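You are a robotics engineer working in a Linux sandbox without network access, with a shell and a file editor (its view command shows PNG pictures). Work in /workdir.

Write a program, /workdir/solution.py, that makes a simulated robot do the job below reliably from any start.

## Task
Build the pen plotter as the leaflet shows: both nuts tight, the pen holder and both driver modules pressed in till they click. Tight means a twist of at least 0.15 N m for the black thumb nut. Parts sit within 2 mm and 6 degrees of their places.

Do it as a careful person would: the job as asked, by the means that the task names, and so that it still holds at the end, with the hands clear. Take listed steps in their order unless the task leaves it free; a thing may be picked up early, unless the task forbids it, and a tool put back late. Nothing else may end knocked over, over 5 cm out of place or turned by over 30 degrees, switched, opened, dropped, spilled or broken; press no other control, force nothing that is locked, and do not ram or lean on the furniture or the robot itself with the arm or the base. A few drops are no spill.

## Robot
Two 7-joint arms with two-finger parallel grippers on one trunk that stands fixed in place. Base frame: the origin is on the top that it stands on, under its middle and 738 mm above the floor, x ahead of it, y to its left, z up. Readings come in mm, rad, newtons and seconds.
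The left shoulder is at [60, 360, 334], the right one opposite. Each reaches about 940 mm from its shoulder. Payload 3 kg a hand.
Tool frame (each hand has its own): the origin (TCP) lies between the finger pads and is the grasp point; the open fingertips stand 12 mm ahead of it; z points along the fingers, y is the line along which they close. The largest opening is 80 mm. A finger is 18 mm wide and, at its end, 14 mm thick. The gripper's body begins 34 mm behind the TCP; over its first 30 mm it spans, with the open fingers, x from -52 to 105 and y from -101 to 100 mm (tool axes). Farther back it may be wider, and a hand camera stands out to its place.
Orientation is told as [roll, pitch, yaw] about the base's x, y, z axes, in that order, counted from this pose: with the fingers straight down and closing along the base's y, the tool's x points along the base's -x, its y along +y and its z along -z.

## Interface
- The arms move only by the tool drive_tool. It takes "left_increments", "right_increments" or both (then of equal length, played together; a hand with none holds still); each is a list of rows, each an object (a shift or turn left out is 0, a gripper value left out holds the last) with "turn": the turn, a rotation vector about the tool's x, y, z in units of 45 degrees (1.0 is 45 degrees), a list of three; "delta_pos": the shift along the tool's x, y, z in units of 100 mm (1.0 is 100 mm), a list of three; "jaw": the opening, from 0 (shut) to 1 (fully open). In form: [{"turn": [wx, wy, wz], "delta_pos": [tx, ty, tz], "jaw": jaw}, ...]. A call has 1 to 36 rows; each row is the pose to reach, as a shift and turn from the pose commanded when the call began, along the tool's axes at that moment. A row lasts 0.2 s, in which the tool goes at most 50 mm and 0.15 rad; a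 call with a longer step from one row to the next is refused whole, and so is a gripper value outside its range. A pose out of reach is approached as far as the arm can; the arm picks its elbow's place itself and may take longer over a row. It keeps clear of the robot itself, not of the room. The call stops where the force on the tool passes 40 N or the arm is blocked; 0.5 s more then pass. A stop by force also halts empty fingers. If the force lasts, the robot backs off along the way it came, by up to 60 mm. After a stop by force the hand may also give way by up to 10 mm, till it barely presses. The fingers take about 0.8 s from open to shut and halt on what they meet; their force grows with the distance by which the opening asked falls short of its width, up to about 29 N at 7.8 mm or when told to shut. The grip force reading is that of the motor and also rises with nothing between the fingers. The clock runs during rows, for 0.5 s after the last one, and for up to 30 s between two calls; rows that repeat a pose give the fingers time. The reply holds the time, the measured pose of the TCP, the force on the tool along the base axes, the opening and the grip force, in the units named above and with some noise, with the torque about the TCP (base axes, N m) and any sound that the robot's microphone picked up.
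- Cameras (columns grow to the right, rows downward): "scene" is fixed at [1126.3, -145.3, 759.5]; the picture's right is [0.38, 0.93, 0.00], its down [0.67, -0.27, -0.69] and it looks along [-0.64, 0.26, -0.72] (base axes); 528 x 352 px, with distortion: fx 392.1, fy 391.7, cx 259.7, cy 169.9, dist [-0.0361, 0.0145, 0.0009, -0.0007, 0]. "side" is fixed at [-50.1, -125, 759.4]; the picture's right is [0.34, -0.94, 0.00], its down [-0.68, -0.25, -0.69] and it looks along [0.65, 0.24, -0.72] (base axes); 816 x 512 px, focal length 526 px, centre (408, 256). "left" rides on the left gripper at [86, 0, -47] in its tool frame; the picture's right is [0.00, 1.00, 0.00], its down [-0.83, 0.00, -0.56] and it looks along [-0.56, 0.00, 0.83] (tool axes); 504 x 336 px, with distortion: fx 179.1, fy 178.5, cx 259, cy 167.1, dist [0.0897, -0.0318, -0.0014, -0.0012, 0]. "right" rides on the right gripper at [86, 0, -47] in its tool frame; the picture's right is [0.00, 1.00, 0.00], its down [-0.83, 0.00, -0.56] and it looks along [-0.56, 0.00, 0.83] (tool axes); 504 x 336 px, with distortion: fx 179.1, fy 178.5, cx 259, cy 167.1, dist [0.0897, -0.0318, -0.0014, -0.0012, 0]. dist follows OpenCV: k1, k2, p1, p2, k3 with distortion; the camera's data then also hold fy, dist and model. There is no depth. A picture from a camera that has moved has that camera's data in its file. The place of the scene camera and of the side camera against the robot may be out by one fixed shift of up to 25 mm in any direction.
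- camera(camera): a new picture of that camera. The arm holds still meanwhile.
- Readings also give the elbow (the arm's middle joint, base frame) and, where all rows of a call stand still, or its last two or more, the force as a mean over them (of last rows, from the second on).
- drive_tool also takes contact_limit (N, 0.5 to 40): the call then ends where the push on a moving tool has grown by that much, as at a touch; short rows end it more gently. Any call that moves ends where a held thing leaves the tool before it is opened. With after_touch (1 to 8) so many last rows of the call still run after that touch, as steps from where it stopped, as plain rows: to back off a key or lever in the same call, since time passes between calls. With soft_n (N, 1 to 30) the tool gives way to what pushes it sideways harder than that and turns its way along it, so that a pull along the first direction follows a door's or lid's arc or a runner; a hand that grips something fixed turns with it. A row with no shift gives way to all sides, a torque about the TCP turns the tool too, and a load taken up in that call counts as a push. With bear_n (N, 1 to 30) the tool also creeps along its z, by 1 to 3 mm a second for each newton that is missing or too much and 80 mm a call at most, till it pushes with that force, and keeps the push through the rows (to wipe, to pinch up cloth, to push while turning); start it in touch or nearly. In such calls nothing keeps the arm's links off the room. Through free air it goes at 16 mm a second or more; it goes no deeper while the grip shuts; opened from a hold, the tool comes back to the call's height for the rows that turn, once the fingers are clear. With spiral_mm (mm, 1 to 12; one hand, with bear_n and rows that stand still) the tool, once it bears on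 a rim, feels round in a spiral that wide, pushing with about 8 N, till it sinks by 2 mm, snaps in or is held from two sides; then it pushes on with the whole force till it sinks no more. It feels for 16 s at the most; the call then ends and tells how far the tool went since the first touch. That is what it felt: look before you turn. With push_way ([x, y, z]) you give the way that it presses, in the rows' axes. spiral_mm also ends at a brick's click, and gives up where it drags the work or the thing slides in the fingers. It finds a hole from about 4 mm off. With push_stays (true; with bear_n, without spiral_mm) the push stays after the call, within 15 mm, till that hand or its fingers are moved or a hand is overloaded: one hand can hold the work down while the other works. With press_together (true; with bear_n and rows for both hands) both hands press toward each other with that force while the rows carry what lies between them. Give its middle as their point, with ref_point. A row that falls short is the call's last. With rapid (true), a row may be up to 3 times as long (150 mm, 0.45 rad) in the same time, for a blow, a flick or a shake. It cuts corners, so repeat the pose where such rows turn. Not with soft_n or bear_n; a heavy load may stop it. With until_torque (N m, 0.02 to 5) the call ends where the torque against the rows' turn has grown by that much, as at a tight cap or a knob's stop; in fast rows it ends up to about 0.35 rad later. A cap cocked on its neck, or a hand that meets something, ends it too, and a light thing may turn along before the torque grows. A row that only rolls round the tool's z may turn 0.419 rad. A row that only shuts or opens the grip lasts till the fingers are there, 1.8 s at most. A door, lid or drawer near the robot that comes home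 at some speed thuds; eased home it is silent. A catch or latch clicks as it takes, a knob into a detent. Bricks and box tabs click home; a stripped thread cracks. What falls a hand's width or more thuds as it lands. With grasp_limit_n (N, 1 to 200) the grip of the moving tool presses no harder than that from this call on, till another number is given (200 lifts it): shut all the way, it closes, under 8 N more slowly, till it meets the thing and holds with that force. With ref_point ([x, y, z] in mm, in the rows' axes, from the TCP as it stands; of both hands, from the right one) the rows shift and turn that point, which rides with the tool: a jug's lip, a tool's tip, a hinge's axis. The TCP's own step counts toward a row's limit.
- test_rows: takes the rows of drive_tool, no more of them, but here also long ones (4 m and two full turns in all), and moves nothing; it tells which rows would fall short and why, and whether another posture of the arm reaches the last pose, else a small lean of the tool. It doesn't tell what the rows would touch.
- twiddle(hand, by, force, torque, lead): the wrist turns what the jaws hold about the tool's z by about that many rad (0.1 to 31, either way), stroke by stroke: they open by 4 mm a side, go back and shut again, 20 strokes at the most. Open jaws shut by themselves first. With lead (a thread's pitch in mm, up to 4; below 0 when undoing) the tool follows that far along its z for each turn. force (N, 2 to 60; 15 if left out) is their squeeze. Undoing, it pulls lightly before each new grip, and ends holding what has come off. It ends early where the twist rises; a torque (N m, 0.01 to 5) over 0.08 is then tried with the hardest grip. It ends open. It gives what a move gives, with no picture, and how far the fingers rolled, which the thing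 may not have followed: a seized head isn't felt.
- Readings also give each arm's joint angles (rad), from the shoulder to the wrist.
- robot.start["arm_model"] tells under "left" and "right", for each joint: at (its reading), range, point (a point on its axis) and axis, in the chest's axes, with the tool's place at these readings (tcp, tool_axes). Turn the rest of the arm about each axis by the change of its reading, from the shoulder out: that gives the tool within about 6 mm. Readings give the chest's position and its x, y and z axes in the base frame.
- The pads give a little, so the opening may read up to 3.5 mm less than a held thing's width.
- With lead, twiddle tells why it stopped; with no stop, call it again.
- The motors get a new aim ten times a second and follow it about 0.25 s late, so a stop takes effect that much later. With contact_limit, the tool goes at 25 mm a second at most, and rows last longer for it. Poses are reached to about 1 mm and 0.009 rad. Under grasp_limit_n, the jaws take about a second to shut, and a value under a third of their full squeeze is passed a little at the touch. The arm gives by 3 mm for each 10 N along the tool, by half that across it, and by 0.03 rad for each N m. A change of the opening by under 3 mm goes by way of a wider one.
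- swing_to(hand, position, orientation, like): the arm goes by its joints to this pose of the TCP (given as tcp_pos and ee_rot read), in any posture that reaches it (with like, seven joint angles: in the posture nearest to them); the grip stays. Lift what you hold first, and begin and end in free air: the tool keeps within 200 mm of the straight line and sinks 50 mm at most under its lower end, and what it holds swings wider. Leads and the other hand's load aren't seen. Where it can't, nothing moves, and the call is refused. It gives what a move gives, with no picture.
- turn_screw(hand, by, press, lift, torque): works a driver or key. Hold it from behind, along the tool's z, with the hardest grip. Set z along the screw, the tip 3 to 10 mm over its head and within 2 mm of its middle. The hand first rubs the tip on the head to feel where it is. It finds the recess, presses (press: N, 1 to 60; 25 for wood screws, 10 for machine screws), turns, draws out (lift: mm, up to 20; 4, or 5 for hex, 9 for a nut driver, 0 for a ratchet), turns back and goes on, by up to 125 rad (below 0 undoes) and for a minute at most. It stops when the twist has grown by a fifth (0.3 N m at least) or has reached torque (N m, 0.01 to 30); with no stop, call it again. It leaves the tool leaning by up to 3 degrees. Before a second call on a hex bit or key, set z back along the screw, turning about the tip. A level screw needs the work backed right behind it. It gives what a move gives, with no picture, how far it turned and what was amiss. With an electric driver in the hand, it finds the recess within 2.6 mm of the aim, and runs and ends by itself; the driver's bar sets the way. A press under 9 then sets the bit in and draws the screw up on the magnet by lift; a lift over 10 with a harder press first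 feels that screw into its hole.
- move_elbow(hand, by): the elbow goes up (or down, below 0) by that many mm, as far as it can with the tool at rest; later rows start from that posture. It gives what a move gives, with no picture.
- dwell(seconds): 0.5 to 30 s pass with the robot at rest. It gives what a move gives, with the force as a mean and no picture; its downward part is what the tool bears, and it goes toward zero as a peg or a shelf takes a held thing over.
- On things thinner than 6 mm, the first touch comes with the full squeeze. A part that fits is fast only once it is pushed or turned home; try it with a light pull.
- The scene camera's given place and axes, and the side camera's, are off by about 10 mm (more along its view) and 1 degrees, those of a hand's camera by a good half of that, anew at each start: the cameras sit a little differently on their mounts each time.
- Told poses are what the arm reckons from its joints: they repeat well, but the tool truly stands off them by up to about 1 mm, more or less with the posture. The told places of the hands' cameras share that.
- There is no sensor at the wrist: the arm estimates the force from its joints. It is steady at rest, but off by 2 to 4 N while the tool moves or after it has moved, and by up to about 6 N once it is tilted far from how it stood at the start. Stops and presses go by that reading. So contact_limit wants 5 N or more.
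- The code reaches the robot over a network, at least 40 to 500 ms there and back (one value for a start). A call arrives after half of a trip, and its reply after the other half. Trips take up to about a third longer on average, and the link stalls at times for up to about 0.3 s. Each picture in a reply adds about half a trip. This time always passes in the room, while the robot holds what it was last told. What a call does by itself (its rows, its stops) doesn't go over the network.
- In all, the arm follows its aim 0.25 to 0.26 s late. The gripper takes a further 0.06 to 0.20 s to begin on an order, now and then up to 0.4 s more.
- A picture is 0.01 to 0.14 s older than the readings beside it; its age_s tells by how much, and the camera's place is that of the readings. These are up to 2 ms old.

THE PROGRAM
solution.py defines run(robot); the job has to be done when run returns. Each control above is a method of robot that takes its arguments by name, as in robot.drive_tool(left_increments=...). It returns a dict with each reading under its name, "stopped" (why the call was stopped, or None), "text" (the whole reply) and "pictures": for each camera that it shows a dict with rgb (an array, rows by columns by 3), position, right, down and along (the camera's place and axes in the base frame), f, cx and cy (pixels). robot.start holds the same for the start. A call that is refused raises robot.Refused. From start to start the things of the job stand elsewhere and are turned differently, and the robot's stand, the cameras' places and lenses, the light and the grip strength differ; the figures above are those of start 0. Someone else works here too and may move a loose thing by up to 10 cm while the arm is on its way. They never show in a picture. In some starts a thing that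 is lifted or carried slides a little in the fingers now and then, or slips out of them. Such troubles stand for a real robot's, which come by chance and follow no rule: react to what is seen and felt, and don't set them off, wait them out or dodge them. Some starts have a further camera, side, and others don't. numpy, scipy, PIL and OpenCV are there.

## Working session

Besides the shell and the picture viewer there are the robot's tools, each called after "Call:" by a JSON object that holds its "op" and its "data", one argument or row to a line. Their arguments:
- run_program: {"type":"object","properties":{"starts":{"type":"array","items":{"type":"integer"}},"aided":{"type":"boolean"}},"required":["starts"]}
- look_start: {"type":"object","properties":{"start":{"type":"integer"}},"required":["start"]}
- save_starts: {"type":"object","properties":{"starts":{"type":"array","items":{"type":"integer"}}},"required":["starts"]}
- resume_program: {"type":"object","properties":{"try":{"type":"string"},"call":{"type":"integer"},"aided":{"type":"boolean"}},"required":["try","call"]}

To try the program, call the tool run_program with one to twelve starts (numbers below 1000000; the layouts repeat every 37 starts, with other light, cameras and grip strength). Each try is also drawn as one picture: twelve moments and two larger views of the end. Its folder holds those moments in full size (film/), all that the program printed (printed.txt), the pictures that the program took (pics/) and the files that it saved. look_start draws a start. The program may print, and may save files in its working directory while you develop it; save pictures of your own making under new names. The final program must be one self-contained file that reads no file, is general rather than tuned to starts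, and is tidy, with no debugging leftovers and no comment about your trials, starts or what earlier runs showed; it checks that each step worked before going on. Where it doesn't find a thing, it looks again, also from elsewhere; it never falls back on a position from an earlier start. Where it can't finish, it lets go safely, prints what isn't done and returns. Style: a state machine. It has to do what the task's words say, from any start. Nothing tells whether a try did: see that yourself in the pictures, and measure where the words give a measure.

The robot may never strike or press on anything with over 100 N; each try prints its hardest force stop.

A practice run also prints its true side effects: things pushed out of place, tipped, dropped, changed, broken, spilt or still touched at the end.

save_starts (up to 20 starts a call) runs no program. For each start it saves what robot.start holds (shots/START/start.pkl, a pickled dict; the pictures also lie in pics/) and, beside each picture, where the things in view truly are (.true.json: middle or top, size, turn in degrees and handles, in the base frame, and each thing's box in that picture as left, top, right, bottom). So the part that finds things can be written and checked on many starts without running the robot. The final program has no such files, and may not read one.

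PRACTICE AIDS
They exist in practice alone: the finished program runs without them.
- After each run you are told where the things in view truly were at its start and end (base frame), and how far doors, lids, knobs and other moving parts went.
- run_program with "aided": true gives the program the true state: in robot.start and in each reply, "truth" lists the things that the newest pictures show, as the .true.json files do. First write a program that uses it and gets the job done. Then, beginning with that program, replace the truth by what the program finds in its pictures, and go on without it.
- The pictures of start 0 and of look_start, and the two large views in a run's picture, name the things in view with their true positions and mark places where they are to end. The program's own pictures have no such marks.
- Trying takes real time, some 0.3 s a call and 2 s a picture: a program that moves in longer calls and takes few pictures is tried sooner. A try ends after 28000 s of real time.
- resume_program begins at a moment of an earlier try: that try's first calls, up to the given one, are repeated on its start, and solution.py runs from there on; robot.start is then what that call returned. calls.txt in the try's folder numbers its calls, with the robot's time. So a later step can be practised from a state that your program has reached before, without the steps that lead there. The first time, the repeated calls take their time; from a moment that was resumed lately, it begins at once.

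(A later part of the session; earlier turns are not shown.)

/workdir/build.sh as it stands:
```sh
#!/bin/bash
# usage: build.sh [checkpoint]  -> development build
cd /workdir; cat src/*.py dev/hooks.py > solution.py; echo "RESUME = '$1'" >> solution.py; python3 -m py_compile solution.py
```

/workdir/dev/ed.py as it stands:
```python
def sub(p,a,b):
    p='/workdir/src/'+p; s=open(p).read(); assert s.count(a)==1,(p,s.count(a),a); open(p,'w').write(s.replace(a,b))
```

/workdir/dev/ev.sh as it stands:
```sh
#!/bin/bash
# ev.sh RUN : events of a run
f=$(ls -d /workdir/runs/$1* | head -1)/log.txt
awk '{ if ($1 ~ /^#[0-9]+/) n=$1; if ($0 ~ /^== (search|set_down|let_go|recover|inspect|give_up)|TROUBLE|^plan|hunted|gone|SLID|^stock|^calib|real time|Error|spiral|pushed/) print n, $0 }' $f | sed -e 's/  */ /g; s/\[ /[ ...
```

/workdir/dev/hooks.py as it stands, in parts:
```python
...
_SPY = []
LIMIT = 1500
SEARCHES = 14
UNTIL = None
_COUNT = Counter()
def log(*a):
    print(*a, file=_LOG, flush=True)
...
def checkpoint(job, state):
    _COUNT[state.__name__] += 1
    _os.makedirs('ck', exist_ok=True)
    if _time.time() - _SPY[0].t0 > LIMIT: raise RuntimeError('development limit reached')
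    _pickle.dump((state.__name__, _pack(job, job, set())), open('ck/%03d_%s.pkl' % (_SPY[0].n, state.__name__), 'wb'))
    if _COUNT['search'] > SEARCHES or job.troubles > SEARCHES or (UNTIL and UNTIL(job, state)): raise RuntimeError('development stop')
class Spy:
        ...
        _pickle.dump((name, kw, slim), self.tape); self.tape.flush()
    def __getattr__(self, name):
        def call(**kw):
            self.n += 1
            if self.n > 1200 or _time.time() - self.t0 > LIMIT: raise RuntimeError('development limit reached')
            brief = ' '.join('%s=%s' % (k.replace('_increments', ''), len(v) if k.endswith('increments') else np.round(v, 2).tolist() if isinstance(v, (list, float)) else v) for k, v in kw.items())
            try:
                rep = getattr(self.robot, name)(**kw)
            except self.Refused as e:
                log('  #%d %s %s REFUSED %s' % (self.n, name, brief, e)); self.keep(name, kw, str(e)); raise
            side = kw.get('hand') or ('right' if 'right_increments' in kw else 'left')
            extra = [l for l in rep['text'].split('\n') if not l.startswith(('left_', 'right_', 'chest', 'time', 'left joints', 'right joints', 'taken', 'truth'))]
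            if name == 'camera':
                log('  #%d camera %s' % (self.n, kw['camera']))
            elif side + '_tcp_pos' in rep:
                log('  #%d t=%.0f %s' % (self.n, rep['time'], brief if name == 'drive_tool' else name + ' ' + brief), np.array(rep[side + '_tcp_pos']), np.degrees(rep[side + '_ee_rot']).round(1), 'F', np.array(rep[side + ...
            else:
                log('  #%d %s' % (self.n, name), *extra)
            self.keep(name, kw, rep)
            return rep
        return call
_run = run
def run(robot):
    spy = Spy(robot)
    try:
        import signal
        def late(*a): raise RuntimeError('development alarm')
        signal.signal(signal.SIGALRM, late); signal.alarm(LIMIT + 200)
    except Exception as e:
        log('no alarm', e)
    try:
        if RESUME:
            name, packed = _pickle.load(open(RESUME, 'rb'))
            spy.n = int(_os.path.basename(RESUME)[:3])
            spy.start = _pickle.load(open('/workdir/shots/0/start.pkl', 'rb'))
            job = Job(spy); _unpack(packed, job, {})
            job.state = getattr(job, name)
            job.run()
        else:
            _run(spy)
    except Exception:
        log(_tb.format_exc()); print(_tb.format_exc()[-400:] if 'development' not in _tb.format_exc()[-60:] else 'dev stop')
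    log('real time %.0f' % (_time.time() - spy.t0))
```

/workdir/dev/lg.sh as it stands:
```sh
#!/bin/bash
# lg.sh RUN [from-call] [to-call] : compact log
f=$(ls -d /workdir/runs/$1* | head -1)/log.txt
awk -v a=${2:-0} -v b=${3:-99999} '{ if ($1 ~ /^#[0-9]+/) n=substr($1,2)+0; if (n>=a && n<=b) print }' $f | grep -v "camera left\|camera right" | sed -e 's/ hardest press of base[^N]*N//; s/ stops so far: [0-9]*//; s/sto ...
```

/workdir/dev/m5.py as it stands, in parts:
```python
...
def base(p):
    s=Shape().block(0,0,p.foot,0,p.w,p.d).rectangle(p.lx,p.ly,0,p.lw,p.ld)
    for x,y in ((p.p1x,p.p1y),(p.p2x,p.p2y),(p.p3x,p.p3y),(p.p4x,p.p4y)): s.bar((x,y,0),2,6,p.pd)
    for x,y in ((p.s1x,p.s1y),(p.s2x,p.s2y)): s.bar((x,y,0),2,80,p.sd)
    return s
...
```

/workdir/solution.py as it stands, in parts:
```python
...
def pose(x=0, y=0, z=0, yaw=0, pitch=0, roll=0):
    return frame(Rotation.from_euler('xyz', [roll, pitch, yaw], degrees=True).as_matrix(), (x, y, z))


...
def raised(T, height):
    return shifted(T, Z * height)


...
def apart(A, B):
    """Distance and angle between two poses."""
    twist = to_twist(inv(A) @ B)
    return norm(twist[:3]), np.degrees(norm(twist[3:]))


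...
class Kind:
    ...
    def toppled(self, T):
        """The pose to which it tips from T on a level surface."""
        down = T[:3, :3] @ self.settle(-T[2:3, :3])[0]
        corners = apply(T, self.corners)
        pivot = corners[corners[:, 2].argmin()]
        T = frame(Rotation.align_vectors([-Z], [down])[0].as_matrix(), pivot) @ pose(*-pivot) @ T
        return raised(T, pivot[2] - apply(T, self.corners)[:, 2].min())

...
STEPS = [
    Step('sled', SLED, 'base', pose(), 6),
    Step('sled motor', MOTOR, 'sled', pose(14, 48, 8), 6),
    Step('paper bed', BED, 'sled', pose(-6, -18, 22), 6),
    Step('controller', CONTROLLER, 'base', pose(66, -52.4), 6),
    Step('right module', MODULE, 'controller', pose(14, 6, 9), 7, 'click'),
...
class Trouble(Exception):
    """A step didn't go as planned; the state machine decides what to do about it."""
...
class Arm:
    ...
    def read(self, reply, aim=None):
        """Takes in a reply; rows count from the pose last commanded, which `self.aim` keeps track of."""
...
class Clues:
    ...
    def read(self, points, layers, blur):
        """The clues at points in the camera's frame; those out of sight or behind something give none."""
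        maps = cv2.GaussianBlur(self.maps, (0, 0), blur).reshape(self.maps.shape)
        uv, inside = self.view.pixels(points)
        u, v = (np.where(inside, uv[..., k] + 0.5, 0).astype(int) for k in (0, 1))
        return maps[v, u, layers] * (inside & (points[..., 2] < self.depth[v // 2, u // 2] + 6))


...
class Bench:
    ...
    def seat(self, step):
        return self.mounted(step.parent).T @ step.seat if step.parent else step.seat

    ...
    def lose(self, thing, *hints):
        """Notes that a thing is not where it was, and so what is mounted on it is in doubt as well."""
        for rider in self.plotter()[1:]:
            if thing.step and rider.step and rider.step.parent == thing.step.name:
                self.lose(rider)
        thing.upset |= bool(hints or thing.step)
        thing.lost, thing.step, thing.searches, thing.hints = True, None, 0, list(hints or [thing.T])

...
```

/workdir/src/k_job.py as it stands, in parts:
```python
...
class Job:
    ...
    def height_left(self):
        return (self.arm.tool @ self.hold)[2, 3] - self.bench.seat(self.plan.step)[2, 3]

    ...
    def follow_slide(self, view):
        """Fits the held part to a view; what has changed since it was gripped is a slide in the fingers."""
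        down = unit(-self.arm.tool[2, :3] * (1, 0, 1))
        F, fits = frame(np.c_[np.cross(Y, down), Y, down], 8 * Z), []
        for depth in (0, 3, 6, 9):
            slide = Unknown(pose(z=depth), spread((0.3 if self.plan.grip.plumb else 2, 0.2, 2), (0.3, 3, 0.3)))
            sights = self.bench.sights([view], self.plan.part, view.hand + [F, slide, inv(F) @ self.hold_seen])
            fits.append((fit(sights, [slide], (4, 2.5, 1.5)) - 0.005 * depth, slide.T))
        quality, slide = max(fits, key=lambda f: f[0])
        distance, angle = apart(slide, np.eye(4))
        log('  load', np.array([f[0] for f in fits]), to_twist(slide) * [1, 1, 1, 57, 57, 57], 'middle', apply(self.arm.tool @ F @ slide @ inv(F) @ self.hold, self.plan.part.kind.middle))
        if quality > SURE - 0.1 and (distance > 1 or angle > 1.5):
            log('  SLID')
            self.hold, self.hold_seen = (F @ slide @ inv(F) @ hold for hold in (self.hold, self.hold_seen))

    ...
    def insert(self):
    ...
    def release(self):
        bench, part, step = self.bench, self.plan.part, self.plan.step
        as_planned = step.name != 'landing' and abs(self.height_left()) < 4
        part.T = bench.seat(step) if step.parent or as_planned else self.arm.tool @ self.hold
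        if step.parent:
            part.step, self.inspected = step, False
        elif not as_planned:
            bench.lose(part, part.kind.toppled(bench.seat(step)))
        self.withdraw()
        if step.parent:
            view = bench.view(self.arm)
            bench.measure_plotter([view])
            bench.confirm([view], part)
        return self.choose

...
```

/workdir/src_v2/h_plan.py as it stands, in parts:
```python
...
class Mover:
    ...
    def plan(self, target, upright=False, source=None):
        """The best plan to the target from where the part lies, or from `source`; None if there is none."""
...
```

```bash
cd /workdir; dev/lg.sh 020_start18 228 245 | cut -c1-330; grep -h -B3 -A3 "left the fingers\|left the" runs/019_start5/log.txt | cut -c1-200 | head -40
```

```text
 #228 t=443 left=4 cl=8 [430.3 140.7 118.6] [-0.1 -2.2 -0.1] F [-1.9 0.1 2.3] gap 22.6
 TRUE black thumb nut [431.0, 140.0, 111.0] 62.0 2 [103.0, 119.0]
 load [0.82 0.34 0.22 0.42] [0.06 0. -0.07 0. -0.14 -0.] middle [430.53 140.8 111.26]
 plotter 0.85 [0.03 0.27 0.09] slack [-0. -0. -0.54]
 #230 t=444 left=1 cl=8 [430.7 140.7 116.4] [-0.1 -2.2 0.3] F [-1.7 0.2 1.8] gap 22.6
 TRUE black thumb nut [431.0, 140.0, 109.0] 62.0 2 [101.0, 117.0]
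== insert left nut
 #231 t=446 left=10 cl=8 [430.3 140.8 112.9] [0. -2.6 0.5] F [-2.7 -0.6 3.1] gap 22.6 TOUCH 6
 TRUE plotter base [522.0, 125.0, 51.0] 9.0 0 [2.0, 100.0]
 TRUE plotter gantry [518.0, 155.0, 92.0] 9.0 0 [82.0, 102.0]
 TRUE sled motor [533.0, 151.0, 35.0] 10.0 0 [26.0, 44.0]
 TRUE spacer tube [431.0, 140.0, 50.0] -3.0 0 [18.0, 82.0]
 TRUE black thumb nut [431.0, 141.0, 105.0] 62.0 0 [98.0, 113.0]
 left 6.2 [-0.22 0.04]
 #232 t=448 left=7 bear_n=10  [430.3 140.7 112.9] [-0.1 -2.7 0.5] F [-5. 1.2 10.2] gap 22.6
 pushed 6.3 [-0.22 -0.06]
== screw left nut
 #233 t=491 twiddle hand=left by=13 lead=1.0 torque=0.25 [430.1 140.6 110.8] [-0.7 2.8 154.8] F [-0.6 -0.7 0.7] gap 36.1 fingers rolled: 13.003 strokes: 5
 TRUE black thumb nut [431.0, 140.0, 103.0] 33.0 0 [96.0, 111.0]
 TRUE driver module [582.0, 88.0, 38.0] 9.0 0 [27.0, 48.0]
 plotter 0.75 [-0.51 -0.49 -0.33] slack [0. 0. -0.53]
 twiddle 3.8 [-0.29 -0.33] 0.77 1.00 [0.44 3.48 0.]
 #235 t=493 left=3 [430.4 141.5 113.5] [0. 0.1 154.9] F [-2.2 -1.3 1.6] gap 36.1
 #236 t=553 twiddle hand=left by=13 lead=1.0 torque=0.25 [430.4 140.8 111.2] [0.4 0.3 -50.] F [-1.8 -0.9 1.1] gap 36.1 fingers rolled: 13.003 strokes: 6
 TRUE black thumb nut [431.0, 141.0, 101.0] 8.0 0 [94.0, 109.0]
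 plotter 0.84 [0.26 0.4 -0.07] slack [-0. -0. -0.66]
 twiddle 4.2 [-0.28 -0.64] 0.73 1.00 [0.25 1.42 0.]
 #238 t=554 left=2 [430.4 140.9 113.3] [0.4 0.3 -50.] F [-1.6 -1. -0.2] gap 36.1
 #239 t=605 twiddle hand=left by=13 lead=1.0 torque=0.25 [429.3 141.2 111.] [-0.5 -0.3 171.7] F [-1.8 -0.9 1.3] gap 37.0 fingers rolled: 11.746 strokes: 6 stopped: the twist at the wrist rose to the torque asked for
 TRUE plotter base [521.0, 125.0, 51.0] 9.0 0 [2.0, 100.0]
 TRUE bed sled [522.0, 126.0, 32.0] 9.0 0 [18.0, 46.0]
 TRUE paper bed [519.0, 107.0, 45.0] 9.0 0 [40.0, 49.0]
 TRUE plotter gantry [517.0, 155.0, 92.0] 9.0 0 [82.0, 102.0]
 TRUE sled motor [532.0, 151.0, 35.0] 10.0 0 [26.0, 44.0]
 TRUE spacer tube [604.0, 169.0, 50.0] 22.0 0 [18.0, 82.0]
 TRUE spacer tube [430.0, 141.0, 50.0] -3.0 0 [18.0, 82.0]
 TRUE controller board [595.0, 84.0, 26.0] 9.0 0 [18.0, 34.0]
 TRUE black thumb nut [430.0, 141.0, 99.0] 30.0 0 [92.0, 107.0]
 TRUE driver module [581.0, 88.0, 38.0] 9.0 0 [27.0, 48.0]
 TRUE driver module [608.0, 92.0, 38.0] -172.0 1 [27.0, 49.0]
 plotter 0.91 [-0.84 -0.19 -0.25] slack [0.01 0. -0.36]
 twiddle 4.0 [-0.6 -0.46] 0.80 1.00 [0.75 0.08 0.]
== release left nut
 #241 t=606 left=1 [429.3 141.2 111.] [-0.5 -0.3 171.7] F [-1.6 -1. 1.6] gap 37.0
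 #242 t=608 left=5 [429.4 141.3 141.2] [-0.5 -0.3 171.7] F [-2.1 -0.8 1.] gap 37.0
 plotter 0.82 [-0.51 0.04 0.19] slack [0.01 -0. -0.19]
 seated left nut 0.93 1.00 [0.4 -0.27 0.]
== choose left nut
plan 26 left nut stopover w 24 [5.57 0. 18.26] turns 195 336 from [899. 129. 20.] h-165 p34 r0 to [365. -1. 20.] h-15 p34 r0 lean 0 -> 0
== approach stopover
 #244 t=616 left=23 [899.3 130.6 120.8] [-0.3 33.9 -165.] F [-0.8 -0.6 0.9] gap 79.6
 TRUE green lead plug [963.0, 151.0, 10.0] 0.0 90 [2.0, 17.0]
 elbow 16 [0.18 1.19 0.23 0.89 -0.81 0.67 -2.12]
 check nut 0.76 1.00 [904.42 130.72 2.] -0.0
  #58 t=228 left=3 contact_limit=15 [376.6 240.2  42.7] [-0.2 13.  11.3] F [-1.6  0.3 -1.8] gap 39.3
     TRUE bed sled [376.0, 258.0, 28.0] 11.0 0 [14.0, 41.0]
== carry sled
  #59 t=232 left=17 [542.8 197.7  68.6] [-0.2 13.2  4.2] F [-1.3 -0.1  1.8] gap 0.0 stopped in row 17 (left hand): the held thing left the tool; the commanded pose is now the measured one
     TRUE bed sled [544.0, 217.0, 38.0] 14.0 10 [18.0, 58.0]
TROUBLE the sled has left the fingers
== recover sled
== back_off sled
  #60 t=234 left=1 [542.8 197.6  68.5] [-0.2 13.2  4.2] F [-1.3 -0.1  1.9] gap 50.3
--
  #112 t=410 left=3 contact_limit=15 [655.5  90.4  45.2] [ -2.1 -15.1 -58.8] F [-1.3 -0.5 -0.3] gap 39.3
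     TRUE bed sled [680.0, 84.0, 35.0] -58.0 18 [14.0, 57.0]
== carry landing
  #113 t=413 left=7 [657.9  81.8  45.2] [ -0.2   5.  -59.9] F [-2.9  0.9  0.5] gap 0.0 stopped in row 7 (left hand): the held thing left the tool; the commanded pose is now the measured one
     TRUE bed sled [668.0, 88.0, 20.0] -60.0 10 [2.0, 39.0]
     TRUE plotter gantry [502.0, 42.0, 12.0] 8.0 0 [2.0, 22.0]
TROUBLE the sled has left the fingers
== recover landing
== back_off landing
  #114 t=414 left=1 [658.1  82.1  45.4] [ -0.2   5.  -59.9] F [-2.8  0.7  0.7] gap 49.6
--
     TRUE driver module [712.0, 166.0, 38.0] 1.0 0 [27.0, 48.0]
  #329 t=1002 left=22 [659.6  48.2  35.9] [  0.3 -19.9 -90. ] F [-1.4  0.7  1.7] gap 0.0
     TRUE driver module [664.0, 37.0, 10.0] -8.0 90 [2.0, 17.0]
TROUBLE the module has left the fingers
== recover landing
== back_off landing
  #330 t=1003 left=1 [659.5  48.3  35.9] [  0.4 -20.3 -90.1] F [-1.6  0.4  1.1] gap 30.0
```

```bash
cd /workdir; python3 - <<'E'
import sys; sys.path.insert(0,'dev')
from ed import sub
sub('k_job.py',"""        distance, angle = apart(slide, np.eye(4))
""","""        if apart(slide, np.eye(4))[1] < max(1.5, np.degrees(2.2 / self.plan.part.kind.size)):
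            slide = pose(*slide[:3, 3])
        distance, angle = apart(slide, np.eye(4))
""")
sub('k_job.py',"(distance > 1 or angle > 1.5)","(distance > 1 or angle > 0)")
sub('k_job.py',"""            bench.lose(part, part.kind.toppled(bench.seat(step)))
""","""            bench.lose(part, part.kind.toppled(bench.seat(step)))
            self.setbacks.append(self.plan)
""")
p='dev/hooks.py'; s=open(p).read()
s=s.replace("LIMIT = 1500\n","LIMIT = 2600\nDROPS = {}\nSEED = 0\n_JOB = []\n_DONE = set()\n")
s=s.replace("    _COUNT[state.__name__] += 1\n","    _COUNT[state.__name__] += 1\n    _JOB[:] = [job]\n")
s=s.replace("""            try:
                rep = getattr(self.robot, name)(**kw)
""","""            try:
                rep = self.inject(name, kw) or getattr(self.robot, name)(**kw)
""")
s=s.replace("""    def __getattr__(self, name):
""","""    def inject(self, name, kw):
        job = _JOB and _JOB[0]
        if not (name == 'drive_tool' and job and job.state.__name__ == 'carry' and job.arm.load and job.plan.step.parent): return None
        step = job.plan.step
        if step.name in _DONE: return None
        _DONE.add(step.name)
        rnd = np.random.default_rng([SEED, STEPS.index(step), int(abs(job.bench.base.T[0, 3]) / 5)])
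        if rnd.random() > DROPS.get(step.name, DROPS.get(step.kind.name, DROPS.get('any', 0))): return None
        key = job.arm.side + '_increments'
        rows = [dict(r) for r in kw[key]]
        k = int(rnd.integers(1, len(rows)))
        rows = (rows + rows[-1:] * 3)[:k + 3]
        for r in rows[k:]: r['jaw'] = min(1, (job.arm.gap + 12) / 80)
        log('INJECT', step.name, k, len(kw[key]))
        self.robot.drive_tool(**{key: rows}); self.n += 1
        rep = dict(self.robot.drive_tool(**{key: [{'jaw': 0}]}))
        rep['stopped'] = 'the held thing left the tool'
        return rep
    def __getattr__(self, name):
""")
s=s.replace("_run = run\n","""def _no_screw(self):
    self.arm.load, self.plan.part.fastened = None, True
    self.hold = raised(np.eye(4), 0) @ self.hold
    if self.height_left() > 7.5: raise Trouble('nut sits high')
    return self.release
_no_screw.__name__ = 'screw'
_run = run
""")
s=s.replace("log('real time %.0f' % (_time.time() - spy.t0))","log('real time %.0f cpu %.0f' % (_time.time() - spy.t0, _time.process_time()))")
open(p,'w').write(s)
E
sed -i 's/TROUBLE|^plan/TROUBLE|INJECT|^plan/' dev/ev.sh
./build.sh; cat >> solution.py <<'E'
Job.screw = _no_screw
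DROPS = {'any': 0.25, 'nut': 0.5, 'spacer': 0.5, 'holder': 0.7, 'pen': 0.7, 'sled': 0}
LIMIT = 2100
SEARCHES = 20
E
```

```text
(no output)
```

Call:
{"op": "run_program", "data": {
  "starts": [2,3,11],
  "aided": true
}}

```text
start 2: the program ran to its end; ended at 1294 s after 539 calls; force stops 0; side effects: none; picture: runs/021_start2/film.png
truly, at the start (base frame, mm): plotter base middle [536.0, 172.0, 51.0], turned -10.0 degrees; bed sled middle [326.0, 177.0, 16.0], turned 1.0 degrees; paper bed middle [346.0, 21.0, 7.0], turned 9.0 degrees; plotter gantry middle [510.0, -28.0, 12.0], turned 2.0 degrees; sled motor middle [277.0, -15.0, 11.0], turned 7.0 degrees; spacer tube middle [389.0, 172.0, 34.0], turned -12.0 degrees; sled motor middle [217.0, -46.0, 11.0], turned -5.0 degrees; spacer tube middle [219.0, 186.0, 34.0], turned 34.0 degrees; controller board middle [741.0, 80.0, 10.0], turned -31.0 degrees; plotter pen middle [803.0, 253.0, 56.0], turned 5.0 degrees; black thumb nut middle [702.0, -59.0, 10.0], turned -16.0 degrees; black thumb nut middle [904.0, 130.0, 8.0], turned 0.0 degrees; driver module middle [759.0, 157.0, 22.0], turned 5.0 degrees; driver module middle [807.0, 161.0, 22.0], turned 5.0 degrees; pen holder middle [751.0, 250.0, 20.0], turned 5.0 degrees; pen plotter leaflet middle [447.0, 427.0, 135.0], turned 6.0 degrees
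truly, at the end (base frame, mm): plotter base middle [537.0, 173.0, 51.0], turned -10.0 degrees; bed sled middle [537.0, 173.0, 32.0], turned -10.0 degrees; paper bed middle [528.0, 157.0, 45.0], turned -10.0 degrees; plotter gantry middle [542.0, 203.0, 92.0], turned -10.0 degrees; sled motor middle [563.0, 205.0, 101.0], turned -100.0 degrees; spacer tube middle [456.0, 217.0, 50.0], turned 26.0 degrees; sled motor middle [555.0, 193.0, 35.0], turned -10.0 degrees; spacer tube middle [628.0, 187.0, 50.0], turned 50.0 degrees; controller board middle [593.0, 111.0, 26.0], turned -10.0 degrees; plotter pen middle [528.0, 157.0, 100.0], turned 12.0 degrees; black thumb nut middle [455.0, 217.0, 105.0], turned -16.0 degrees; black thumb nut middle [629.0, 187.0, 105.0], turned -163.0 degrees; driver module middle [581.0, 119.0, 37.0], turned -10.0 degrees; driver module middle [608.0, 114.0, 39.0], turned 169.0 degrees; pen holder middle [531.0, 174.0, 104.0], turned -9.0 degrees; pen plotter leaflet middle [447.0, 427.0, 135.0], turned 6.0 degrees
carry: the bed has left the fingers
carry: the spacer has left the fingers
carry: the holder has left the fingers
the plotter is built

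start 3: the program ran to its end; ended at 1449 s after 584 calls; force stops 0; side effects: none; picture: runs/021_start3/film.png
truly, at the start (base frame, mm): plotter base middle [527.0, 140.0, 51.0], turned -12.0 degrees; bed sled middle [353.0, 204.0, 16.0], turned 7.0 degrees; paper bed middle [351.0, 52.0, 7.0], turned -1.0 degrees; plotter gantry middle [495.0, -48.0, 12.0], turned -5.0 degrees; sled motor middle [276.0, 25.0, 11.0], turned 2.0 degrees; spacer tube middle [226.0, 105.0, 34.0], turned -29.0 degrees; sled motor middle [198.0, -9.0, 11.0], turned -21.0 degrees; spacer tube middle [222.0, 221.0, 34.0], turned 15.0 degrees; controller board middle [684.0, -47.0, 10.0], turned 28.0 degrees; plotter pen middle [820.0, 179.0, 56.0], turned -3.0 degrees; black thumb nut middle [707.0, 31.0, 10.0], turned 12.0 degrees; black thumb nut middle [846.0, -57.0, 10.0], turned -15.0 degrees; driver module middle [762.0, 90.0, 22.0], turned -3.0 degrees; driver module middle [810.0, 87.0, 22.0], turned -3.0 degrees; pen holder middle [768.0, 184.0, 20.0], turned -3.0 degrees; pen plotter leaflet middle [574.0, 432.0, 135.0], turned -9.0 degrees
truly, at the end (base frame, mm): plotter base middle [527.0, 141.0, 51.0], turned -12.0 degrees; bed sled middle [528.0, 142.0, 32.0], turned -12.0 degrees; paper bed middle [518.0, 126.0, 45.0], turned -12.0 degrees; plotter gantry middle [534.0, 171.0, 92.0], turned -12.0 degrees; sled motor middle [556.0, 172.0, 101.0], turned -102.0 degrees; spacer tube middle [448.0, 189.0, 50.0], turned -14.0 degrees; sled motor middle [546.0, 161.0, 35.0], turned -12.0 degrees; spacer tube middle [620.0, 153.0, 50.0], turned 30.0 degrees; controller board middle [582.0, 77.0, 26.0], turned -12.0 degrees; plotter pen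 middle [604.0, 105.0, 25.0], turned -99.0 degrees; black thumb nut middle [448.0, 189.0, 105.0], turned 13.0 degrees; black thumb nut middle [620.0, 153.0, 105.0], turned 165.0 degrees; driver module middle [569.0, 85.0, 37.0], turned -12.0 degrees; driver module middle [597.0, 80.0, 38.0], turned -12.0 degrees; pen holder middle [522.0, 143.0, 104.0], turned -12.0 degrees; pen plotter leaflet middle [574.0, 432.0, 135.0], turned -9.0 degrees
carry: the motor has left the fingers
approach: the left hand finds no clear way
carry: the nut has left the fingers
carry: the nut has left the fingers
carry: the holder has left the fingers
carry: the pen has left the fingers
cannot get on with the pen
not done: pen

start 11: the program ran to its end; ended at 790 s after 365 calls; force stops 0; side effects: none; picture: runs/021_start11/film.png
truly, at the start (base frame, mm): plotter base middle [546.0, 179.0, 51.0], turned -12.0 degrees; bed sled middle [339.0, 189.0, 16.0], turned 8.0 degrees; paper bed middle [359.0, 47.0, 7.0], turned 20.0 degrees; plotter gantry middle [510.0, -46.0, 12.0], turned 2.0 degrees; sled motor middle [284.0, 24.0, 11.0], turned 21.0 degrees; spacer tube middle [244.0, 131.0, 34.0], turned -25.0 degrees; sled motor middle [341.0, -47.0, 11.0], turned 18.0 degrees; spacer tube middle [242.0, 212.0, 34.0], turned 6.0 degrees; controller board middle [702.0, 15.0, 10.0], turned 10.0 degrees; plotter pen middle [795.0, 259.0, 56.0], turned -3.0 degrees; black thumb nut middle [779.0, 2.0, 10.0], turned -1.0 degrees; black thumb nut middle [829.0, 106.0, 10.0], turned -28.0 degrees; driver module middle [738.0, 170.0, 22.0], turned -3.0 degrees; driver module middle [786.0, 167.0, 22.0], turned -3.0 degrees; pen holder middle [743.0, 264.0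, 20.0], turned -3.0 degrees; pen plotter leaflet middle [461.0, 441.0, 135.0], turned -12.0 degrees
truly, at the end (base frame, mm): plotter base middle [546.0, 179.0, 51.0], turned -12.0 degrees; bed sled middle [546.0, 180.0, 32.0], turned -12.0 degrees; paper bed middle [536.0, 163.0, 45.0], turned -12.0 degrees; plotter gantry middle [510.0, -46.0, 12.0], turned 2.0 degrees; sled motor middle [284.0, 24.0, 11.0], turned 21.0 degrees; spacer tube middle [271.0, 144.0, 34.0], turned -23.0 degrees; sled motor middle [565.0, 199.0, 35.0], turned -12.0 degrees; spacer tube middle [466.0, 226.0, 50.0], turned 5.0 degrees; controller board middle [600.0, 115.0, 26.0], turned -12.0 degrees; plotter pen middle [794.0, 259.0, 56.0], turned -3.0 degrees; black thumb nut middle [779.0, 2.0, 10.0], turned -1.0 degrees; black thumb nut middle [829.0, 106.0, 10.0], turned -28.0 degrees; driver module middle [588.0, 124.0, 37.0], turned 168.0 degrees; driver module middle [615.0, 118.0, 38.0], turned -12.0 degrees; pen holder middle [743.0, 263.0, 20.0], turned -3.0 degrees; pen plotter leaflet middle [461.0, 441.0, 135.0], turned -12.0 degrees
carry: the motor has left the fingers
carry: the bed has left the fingers
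carry: the controller has left the fingers
carry: the spacer has left the fingers
search: the right hand did not arrive
approach: the right arm met something: stopped in row 1 (left hand): the arm was blocked (arm near the other arm); the commanded pose is now the measured one
approach: the right arm met something: stopped in row 1 (left hand): the arm was blocked (arm near the other arm); the commanded pose is now the measured one
approach: the right arm met something: stopped in row 1 (left hand): the arm was blocked (arm near the other arm); the commanded pose is now the measured one
search: the right hand did not arrive
search: the right hand did not arrive
cannot get on with the right spacer
finish: the right hand did not arrive
finish: the right hand did not arrive
finish: the right hand did not arrive
finish: the right hand did not arrive
finish: the right hand did not arrive
finish: the right hand did not arrive
finish: the right hand did not arrive
finish: the right hand did not arrive
finish: the right hand did not arrive
finish: the right hand did not arrive
finish: the right hand did not arrive
dev stop
```

```bash
cd /workdir; for r in 021_start2 021_start3 021_start11; do echo "=== $r"; dev/ev.sh $r | cut -c1-130 | grep -v "finish\|recover" | uniq; done
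```

```text
=== 021_start2
#18 stock 0.9225294962232349 [1.7 -3 -6.71 -0.01 0 -0] []
#18 plan 21 sled sled w56 from [326 148 18] h-89 p26 to [531 143 34] h-100 p26
#39 plan 13 motor sled motor w18 from [219 -21 28] h-4 p7 to [560 217 52] h-10 p7
#57 plan 6 bed paper bed w58 from [348 22 17] h9 p13 to [530 156 55] h-10 p13
#66 INJECT paper bed 10 15
#68 TROUBLE the bed has left the fingers
#70 == search None
#82 hunted bed 0.95 [460.48 109.4 22.41] lean 0 yaw 178
#82 plan 11 bed paper bed w58 from [466 109 34] h-2 p26 to [533 155 56] h-10 p26
#101 plan 10 controller controller w42 from [736 84 17] h-31 p-7 to [585 111 33] h-10 p-7
#119 plan 8 module right module w14 from [808 163 38] h96 p7 to [607 112 54] h-100 p7
#136 pushed 4.9 [0.42 -1.01]
#137 #137 t=328 left=5 bear_n=10 push_way=[-0.12, 0.01, 0.99] spiral_mm=3 [606.2 110.8 54.9] [0.2 6.8 -100.1] F [1.1 0.7 -0.5] gap
#137 spiral 1.0 [-1.58 -1.01]
#140 plan 1 module left module w13 from [760 158 36] h7 p0 to [580 118 52] h-10 p0
#160 plan 5 spacer left spacer w20 from [389 173 61] h-15 p7 to [456 218 77] h-15 p7
#169 INJECT left spacer 2 10
#171 TROUBLE the spacer has left the fingers
#173 == search None
#187 hunted spacer 0.88 [390.96 145.56 11.63] lean 89 yaw -1
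#187 plan 6 spacer landing w20 from [391 146 18] h-91 p-15 to [360 114 36] h-90 p65 lean 89 -> 9
#208 == search None
#224 hunted spacer 0.88 [359.51 114.3 33.51] lean 0 yaw 38
#224 plan 4 spacer left spacer w20 from [360 114 61] h-30 p7 to [455 218 77] h-15 p7
#244 plan 16 spacer right spacer w20 from [222 184 63] h-30 p34 to [633 185 79] h-15 p34
#264 plan 1 gantry gantry w36 from [512 -28 15] h2 p-0 to [543 202 96] h-10 p0
#281 pushed 0.2 [0.33 -0.32]
#285 plan 2 nut left nut w24 from [703 -58 17] h-15 p0 to [456 217 107] h-15 p0
#301 pushed 6.1 [-0.21 0.22]
#305 plan 18 nut stopover w24 from [898 129 20] h-165 p34 to [665 -17 20] h30 p34
#322 plan 0 nut right nut w24 from [660 -20 17] h-15 p0 to [628 187 107] h-15 p0
#338 pushed 5.9 [0.77 -0.01]
#342 plan 9 motor gantry motor w18 from [274 9 21] h98 p-0 to [588 200 111] h-10 p0
#364 plan 15 holder pen holder w22 from [750 269 35] h95 p26 to [534 194 119] h80 p26
#376 INJECT pen holder 9 19
#378 TROUBLE the holder has left the fingers
#380 == search None
#394 hunted holder 0.91 [697.87 205.2 12.9] lean 90 yaw -142
#394 plan 54 holder landing w14 from [690 198 21] h-166 p-15 to [487 -11 39] h-90 p55 r20 lean 90 -> 70
#414 == search None
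#428 hunted holder 0.92 [493.74 39.6 13.96] lean 180 yaw -148
#428 plan 53 holder landing w22 from [489 48 21] h-58 p-15 to [385 57 43] h-30 p70 lean 180 -> 95
#444 == search None
#457 hunted holder 0.90 [383 59.04 32.09] lean 90 yaw -122
#457 plan 11 holder landing w22 from [379 61 36] h-32 p0 to [381 40 27] h-30 p55 lean 90 -> 35
#474 == search None
#489 hunted holder 0.89 [378.87 40.92 9.8] lean 11 yaw -120
#489 plan 10 holder pen holder w22 from [390 34 27] h-30 p8 to [533 191 118] h80 p19 lean 11 -> 0
#509 plan 0 pen pen w15 from [803 254 90] h-15 p0 to [528 156 135] h-15 p0
#524 SLID
#531 == inspect None
#539 real time 1018 cpu 221
=== 021_start3
#18 stock 0.9206608455304981 [3.55 3.76 2.65 -0.01 -0 0] []
#18 plan 11 sled sled w40 from [351 187 28] h7 p13 to [519 124 44] h-12 p13
#36 plan 14 motor sled motor w18 from [276 51 28] h2 p7 to [552 185 52] h-12 p7
#45 INJECT sled motor 16 22
#47 TROUBLE the motor has left the fingers
#49 == search None
#61 hunted motor 0.82 [486.95 127.69 26.32] lean 90 yaw 71
#61 plan 12 motor landing w17 from [486 153 43] h-6 p0 to [304 183 26] h60 p55 lean 90 -> 35
#73 SLID
#77 == search None
#95 hunted motor 0.32 [462.28 215.77 9.09] lean 96 yaw -110
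#102 hunted motor 0.23 [419.53 103.08 8.03] lean 102 yaw -174
#126 hunted motor 0.32 [318.43 61.05 10.23] lean 134 yaw -174
#132 hunted motor 0.43 [608.91 68.09 10.34] lean 180 yaw 167
#132 plan 16 motor sled motor w18 from [207 17 24] h70 p19 to [551 188 48] h78 p19
#154 == search None
#167 hunted motor 0.85 [544.93 160.89 34.95] lean 1 yaw -12
#167 plan 6 bed paper bed w58 from [352 53 17] h-1 p13 to [519 125 55] h-12 p13
#185 plan 10 controller controller w42 from [677 -50 17] h27 p-7 to [573 78 33] h-12 p-7
#204 plan 7 module right module w14 from [810 87 36] h85 p0 to [594 80 53] h78 p-0
#224 plan 0 module left module w13 from [762 90 36] h-4 p0 to [567 85 52] h-12 p-0
#238 SLID
#245 plan 8 spacer left spacer w20 from [226 106 62] h-30 p13 to [448 189 78] h-15 p13
#245 TROUBLE the left hand finds no clear way
#245 plan 14 spacer left spacer w20 from [226 105 62] h-30 p19 to [448 189 78] h-15 p19
#264 plan 18 spacer right spacer w20 from [226 220 63] h-30 p42 to [625 150 79] h-15 p42
#283 plan 0 gantry gantry w36 from [496 -48 15] h-5 p0 to [535 170 96] h-12 p-0
#303 plan 2 nut left nut w24 from [707 31 17] h-15 p0 to [447 189 107] h-15 p-0
#312 INJECT left nut 1 20
#314 TROUBLE the nut has left the fingers
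#316 == search None
#331 hunted nut 0.96 [697.42 37.4 9.19] lean 0 yaw -50
#331 plan 2 nut left nut w24 from [697 37 17] h-15 p0 to [447 189 107] h-15 p-0
#348 pushed 5.7 [-0.26 0.07]
#352 plan 24 nut stopover w24 from [838 -55 20] h165 p42 to [387 -2 20] h-15 p42
#369 plan 4 nut right nut w24 from [380 0 17] h-15 p0 to [619 152 107] h-15 p-0
#379 INJECT right nut 3 19
#381 TROUBLE the nut has left the fingers
#383 == search None
#397 hunted nut 0.95 [397.06 11.68 9.22] lean 0 yaw -31
#397 plan 4 nut right nut w24 from [397 12 17] h-15 p0 to [619 151 107] h-15 p-0
#415 pushed 5.8 [-0.3 0.27]
#419 == search None
#438 hunted motor 0.58 [489.68 196.42 9.16] lean 170 yaw 166
#445 hunted motor 0.35 [428.36 93.54 13.85] lean 162 yaw -112
#467 hunted motor 0.93 [228.06 165.66 10.46] lean 0 yaw 42
#467 plan 19 motor stopover w18 from [217 178 24] h-48 p34 to [317 136 25] h168 p34
#479 SLID
#483 plan 7 motor gantry motor w18 from [326 134 23] h-12 p13 to [581 166 113] h-12 p13
#502 plan 14 holder pen holder w22 from [769 202 35] h86 p26 to [526 162 119] h78 p26
#512 INJECT pen holder 1 19
#514 TROUBLE the holder has left the fingers
#516 == search None
#533 hunted holder 0.90 [767.5 183.85 19.66] lean 0 yaw -4
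#533 plan 14 holder pen holder w22 from [769 202 35] h86 p26 to [526 162 119] h78 p26
#555 plan 0 pen pen w15 from [820 179 90] h-15 p0 to [518 126 135] h-15 p-0
#564 INJECT pen 14 20
#566 TROUBLE the pen has left the fingers
#568 == search None
#582 hunted pen 0.91 [603.65 105.32 23.84] lean 87 yaw -95
#582 == give_up None
#584 real time 1153 cpu 338
=== 021_start11
#18 stock 0.9155418434246047 [0.26 3.37 -6.02 -0 -0.01 0.01] []
#18 plan 11 sled sled w40 from [337 171 28] h8 p13 to [538 163 44] h-12 p13
#36 plan 12 motor sled motor w18 from [334 -23 28] h18 p7 to [571 224 52] h-11 p7
#46 INJECT sled motor 6 20
#48 TROUBLE the motor has left the fingers
#50 == search None
#62 hunted motor 0.82 [415.07 33.21 10.76] lean 0 yaw 9
#62 plan 11 motor sled motor w18 from [412 58 28] h9 p7 to [571 224 52] h-11 p7
#82 plan 7 bed paper bed w58 from [360 46 17] h20 p7 to [538 163 55] h-12 p7
#91 INJECT paper bed 13 14
#93 TROUBLE the bed has left the fingers
#95 == search None
#107 hunted bed 0.86 [536.82 163.75 44.56] lean 0 yaw -11
#107 plan 10 controller controller w42 from [696 14 17] h10 p-7 to [593 116 33] h-12 p-7
#118 INJECT controller 10 13
#120 TROUBLE the controller has left the fingers
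#122 == search None
#134 hunted controller 0.88 [597.85 122.63 30.76] lean 13 yaw -9
#134 plan 4 controller landing w12 from [585 134 44] h-8 p0 r-13 to [671 12 25] h-30 p0 lean 13 -> 1
#151 == search None
#166 hunted controller 0.89 [680.24 0.04 10.37] lean 0 yaw -30
#166 plan 9 controller controller w42 from [674 4 17] h-30 p-7 to [593 117 33] h-12 p-7
#185 plan 4 module right module w14 from [787 168 36] h86 p-0 to [615 119 53] h78 p0
#206 plan 4 module left module w13 from [739 170 36] h179 p0 to [588 124 52] h-12 p-0
#229 plan 10 spacer left spacer w20 from [245 130 62] h-30 p19 to [468 227 78] h-15 p19
#238 INJECT left spacer 3 16
#240 TROUBLE the spacer has left the fingers
#242 == search None
#262 calibrated 0.8821405121470781 [0.24 3.27 2.5 -0 0.01 0]
#264 TROUBLE the right hand did not arrive
#264 plan 15 spacer left spacer w20 from [245 210 63] h-30 p34 to [470 226 79] h-15 p34
#267 TROUBLE the right arm met something: stopped in row 1 (left hand): the arm was blocked (arm near the other arm); the commande
#267 plan 22 spacer left spacer w20 from [247 210 63] h-15 p42 to [471 226 79] h-15 p42
#270 TROUBLE the right arm met something: stopped in row 1 (left hand): the arm was blocked (arm near the other arm); the commande
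#270 plan 25 right spacer stopover w20 from [241 212 60] h-15 p0 to [320 180 60] h-15 p0
#273 TROUBLE the right arm met something: stopped in row 1 (left hand): the arm was blocked (arm near the other arm); the commande
#273 plan 33 right spacer stopover w20 from [242 212 61] h-15 p7 to [320 180 61] h-15 p7
#301 plan 17 spacer left spacer w20 from [321 180 62] h-15 p13 to [467 227 78] h-15 p13
#331 == search None
#341 TROUBLE the right hand did not arrive
#341 == search None
#343 TROUBLE the right hand did not arrive
#343 == give_up None
#345 TROUBLE the right hand did not arrive
#347 TROUBLE the right hand did not arrive
#349 TROUBLE the right hand did not arrive
#351 TROUBLE the right hand did not arrive
#353 TROUBLE the right hand did not arrive
#355 TROUBLE the right hand did not arrive
#357 TROUBLE the right hand did not arrive
#359 TROUBLE the right hand did not arrive
#361 TROUBLE the right hand did not arrive
#363 TROUBLE the right hand did not arrive
#365 TROUBLE the right hand did not arrive
#365 if _COUNT['search'] > SEARCHES or job.troubles > SEARCHES or (UNTIL and UNTIL(job, state)): raise RuntimeError('development s
#365 RuntimeError: development stop
#365 real time 644 cpu 193
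```

```bash
cd /workdir; dev/lg.sh 021_start2 126 141 | cut -c1-330; grep "TRUE driver module" runs/021_start2/log.txt | awk '{print $4,$5,$6,$7,$8,$9,$10}' | grep "^\[60" | uniq | tail -12
```

```text
 #126 t=299 left=1 [807. 163. 37.9] [-0.2 6.9 95.4] F [-0.7 1.1 1.4] gap 13.2
 gripped 0.95 [0.93 0.52 -0.56 -0.03 0.92 -0.04]
== lift right module
 #128 t=301 left=4 cl=15 [807.2 162.3 54.2] [-0.2 6.9 95.4] F [0. 0.8 1.3] gap 13.2
 TRUE driver module [807.0, 161.0, 38.0] 5.0 0 [27.0, 48.0]
== carry right module
 #129 t=309 left=36 [664.5 127.2 67.2] [-0.4 7.1 -43.] F [-0.3 2.6 0.3] gap 13.2
 TRUE driver module [663.0, 128.0, 51.0] -133.0 0 [40.0, 62.0]
 #130 t=313 left=15 [607.4 112. 77.5] [-0.4 7. -100.] F [-0.1 0.4 0.5] gap 13.2
 TRUE driver module [608.0, 114.0, 61.0] 170.0 0 [51.0, 72.0]
 elbow 10 [0.37 0.56 0.07 1.98 -0.26 0.66 -1.1]
== align right module
 TRUE driver module [607.0, 114.0, 61.0] 170.0 0 [51.0, 72.0]
 load [0.92 0.7 0.54 0.5] [0.04 0. 0.01 0. 0. 0.] middle [607.58 113.28 61.1]
 plotter 0.90 [0.17 -0.63 0.11] slack [-0. 0.01 -0.4]
 #132 t=315 left=4 cl=8 [607.2 112. 65.6] [-0.4 7. -100.] F [0.1 0.7 1.6] gap 13.2
 TRUE driver module [607.0, 114.0, 49.0] 170.0 0 [39.0, 60.0]
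 load [0.87 0.72 0.51 0.41] [0.05 0. -0.06 0. 0. 0.] middle [607.38 113.29 49.26]
 plotter 0.93 [0.22 0.05 0.] slack [-0. -0. -0.64]
 #134 t=316 left=1 cl=8 [607.8 111.9 62.7] [-0.5 7. -100.] F [-0.3 -0.1 1.5] gap 13.2
 TRUE driver module [608.0, 114.0, 47.0] 170.0 0 [36.0, 57.0]
== insert right module
 #135 t=319 left=10 cl=8 [607.8 110.8 59.6] [-0.4 6.8 -100.] F [-0.5 -0.2 3.6] gap 13.2 TOUCH 7
 TRUE driver module [608.0, 113.0, 43.0] 170.0 0 [33.0, 54.0]
 left 5.7 [0.02 -1.01]
 #136 t=321 left=7 bear_n=10  [608.2 110.8 58.8] [-0.4 6.8 -100.1] F [-3.1 0.7 10.3] gap 13.2
 pushed 4.9 [0.42 -1.01]
 #137 t=328 left=5 bear_n=10  spiral_mm=3 [606.2 110.8 54.9] [0.2 6.8 -100.1] F [1.1 0.7 -0.5] gap 13.2 the left tool went since the first touch: [-2.0, 0.2, -4.2] heard: snap stopped in row 5 (left hand): it sank and bears again, or is held from two sides; the commanded pose is now the measured one
 TRUE controller board [592.0, 109.0, 26.0] -9.0 0 [18.0, 34.0]
 TRUE driver module [606.0, 113.0, 38.0] 170.0 0 [28.0, 49.0]
 spiral 1.0 [-1.58 -1.01]
== click right module
== release right module
 #138 t=330 left=1 [606.2 110.8 54.9] [0.2 6.9 -100.] F [0.4 1.3 0.2] gap 24.1
 #139 t=332 left=5 [606.1 111.1 84.9] [0.2 6.8 -100.] F [-0.1 0.2 0.1] gap 24.1
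 plotter 0.90 [-0.16 -0.17 0.04] slack [0. 0. -0.57]
 seated right module 0.86 1.00 [0.19 0.91 0.88]
== choose right module
plan 1 left module left module w 13 [0. 0. 25.2] turns 0 0 from [760. 158. 36.] h7 p0 r0 to [580. 118. 52.] h-10 p0 r0 lean 0 -> 0
== approach left module
 #141 t=339 left=31 [759.5 157.5 124.4] [-0.3 -0.2 6.7] F [-0.2 0.1 0.7] gap 79.9
 elbow -19 [0.41 0.8 -0.16 1.42 0.15 0.92 0.32]
[608.0, 114.0, 61.0] 170.0 0 [51.0, 72.0]
[607.0, 114.0, 61.0] 170.0 0 [51.0, 72.0]
[607.0, 114.0, 49.0] 170.0 0 [39.0, 60.0]
[608.0, 114.0, 47.0] 170.0 0 [36.0, 57.0]
[608.0, 113.0, 43.0] 170.0 0 [33.0, 54.0]
[606.0, 113.0, 38.0] 170.0 0 [28.0, 49.0]
[606.0, 113.0, 39.0] 169.0 0 [28.0, 49.0]
[607.0, 113.0, 39.0] 169.0 0 [28.0, 49.0]
[608.0, 114.0, 39.0] 169.0 0 [28.0, 49.0]
```

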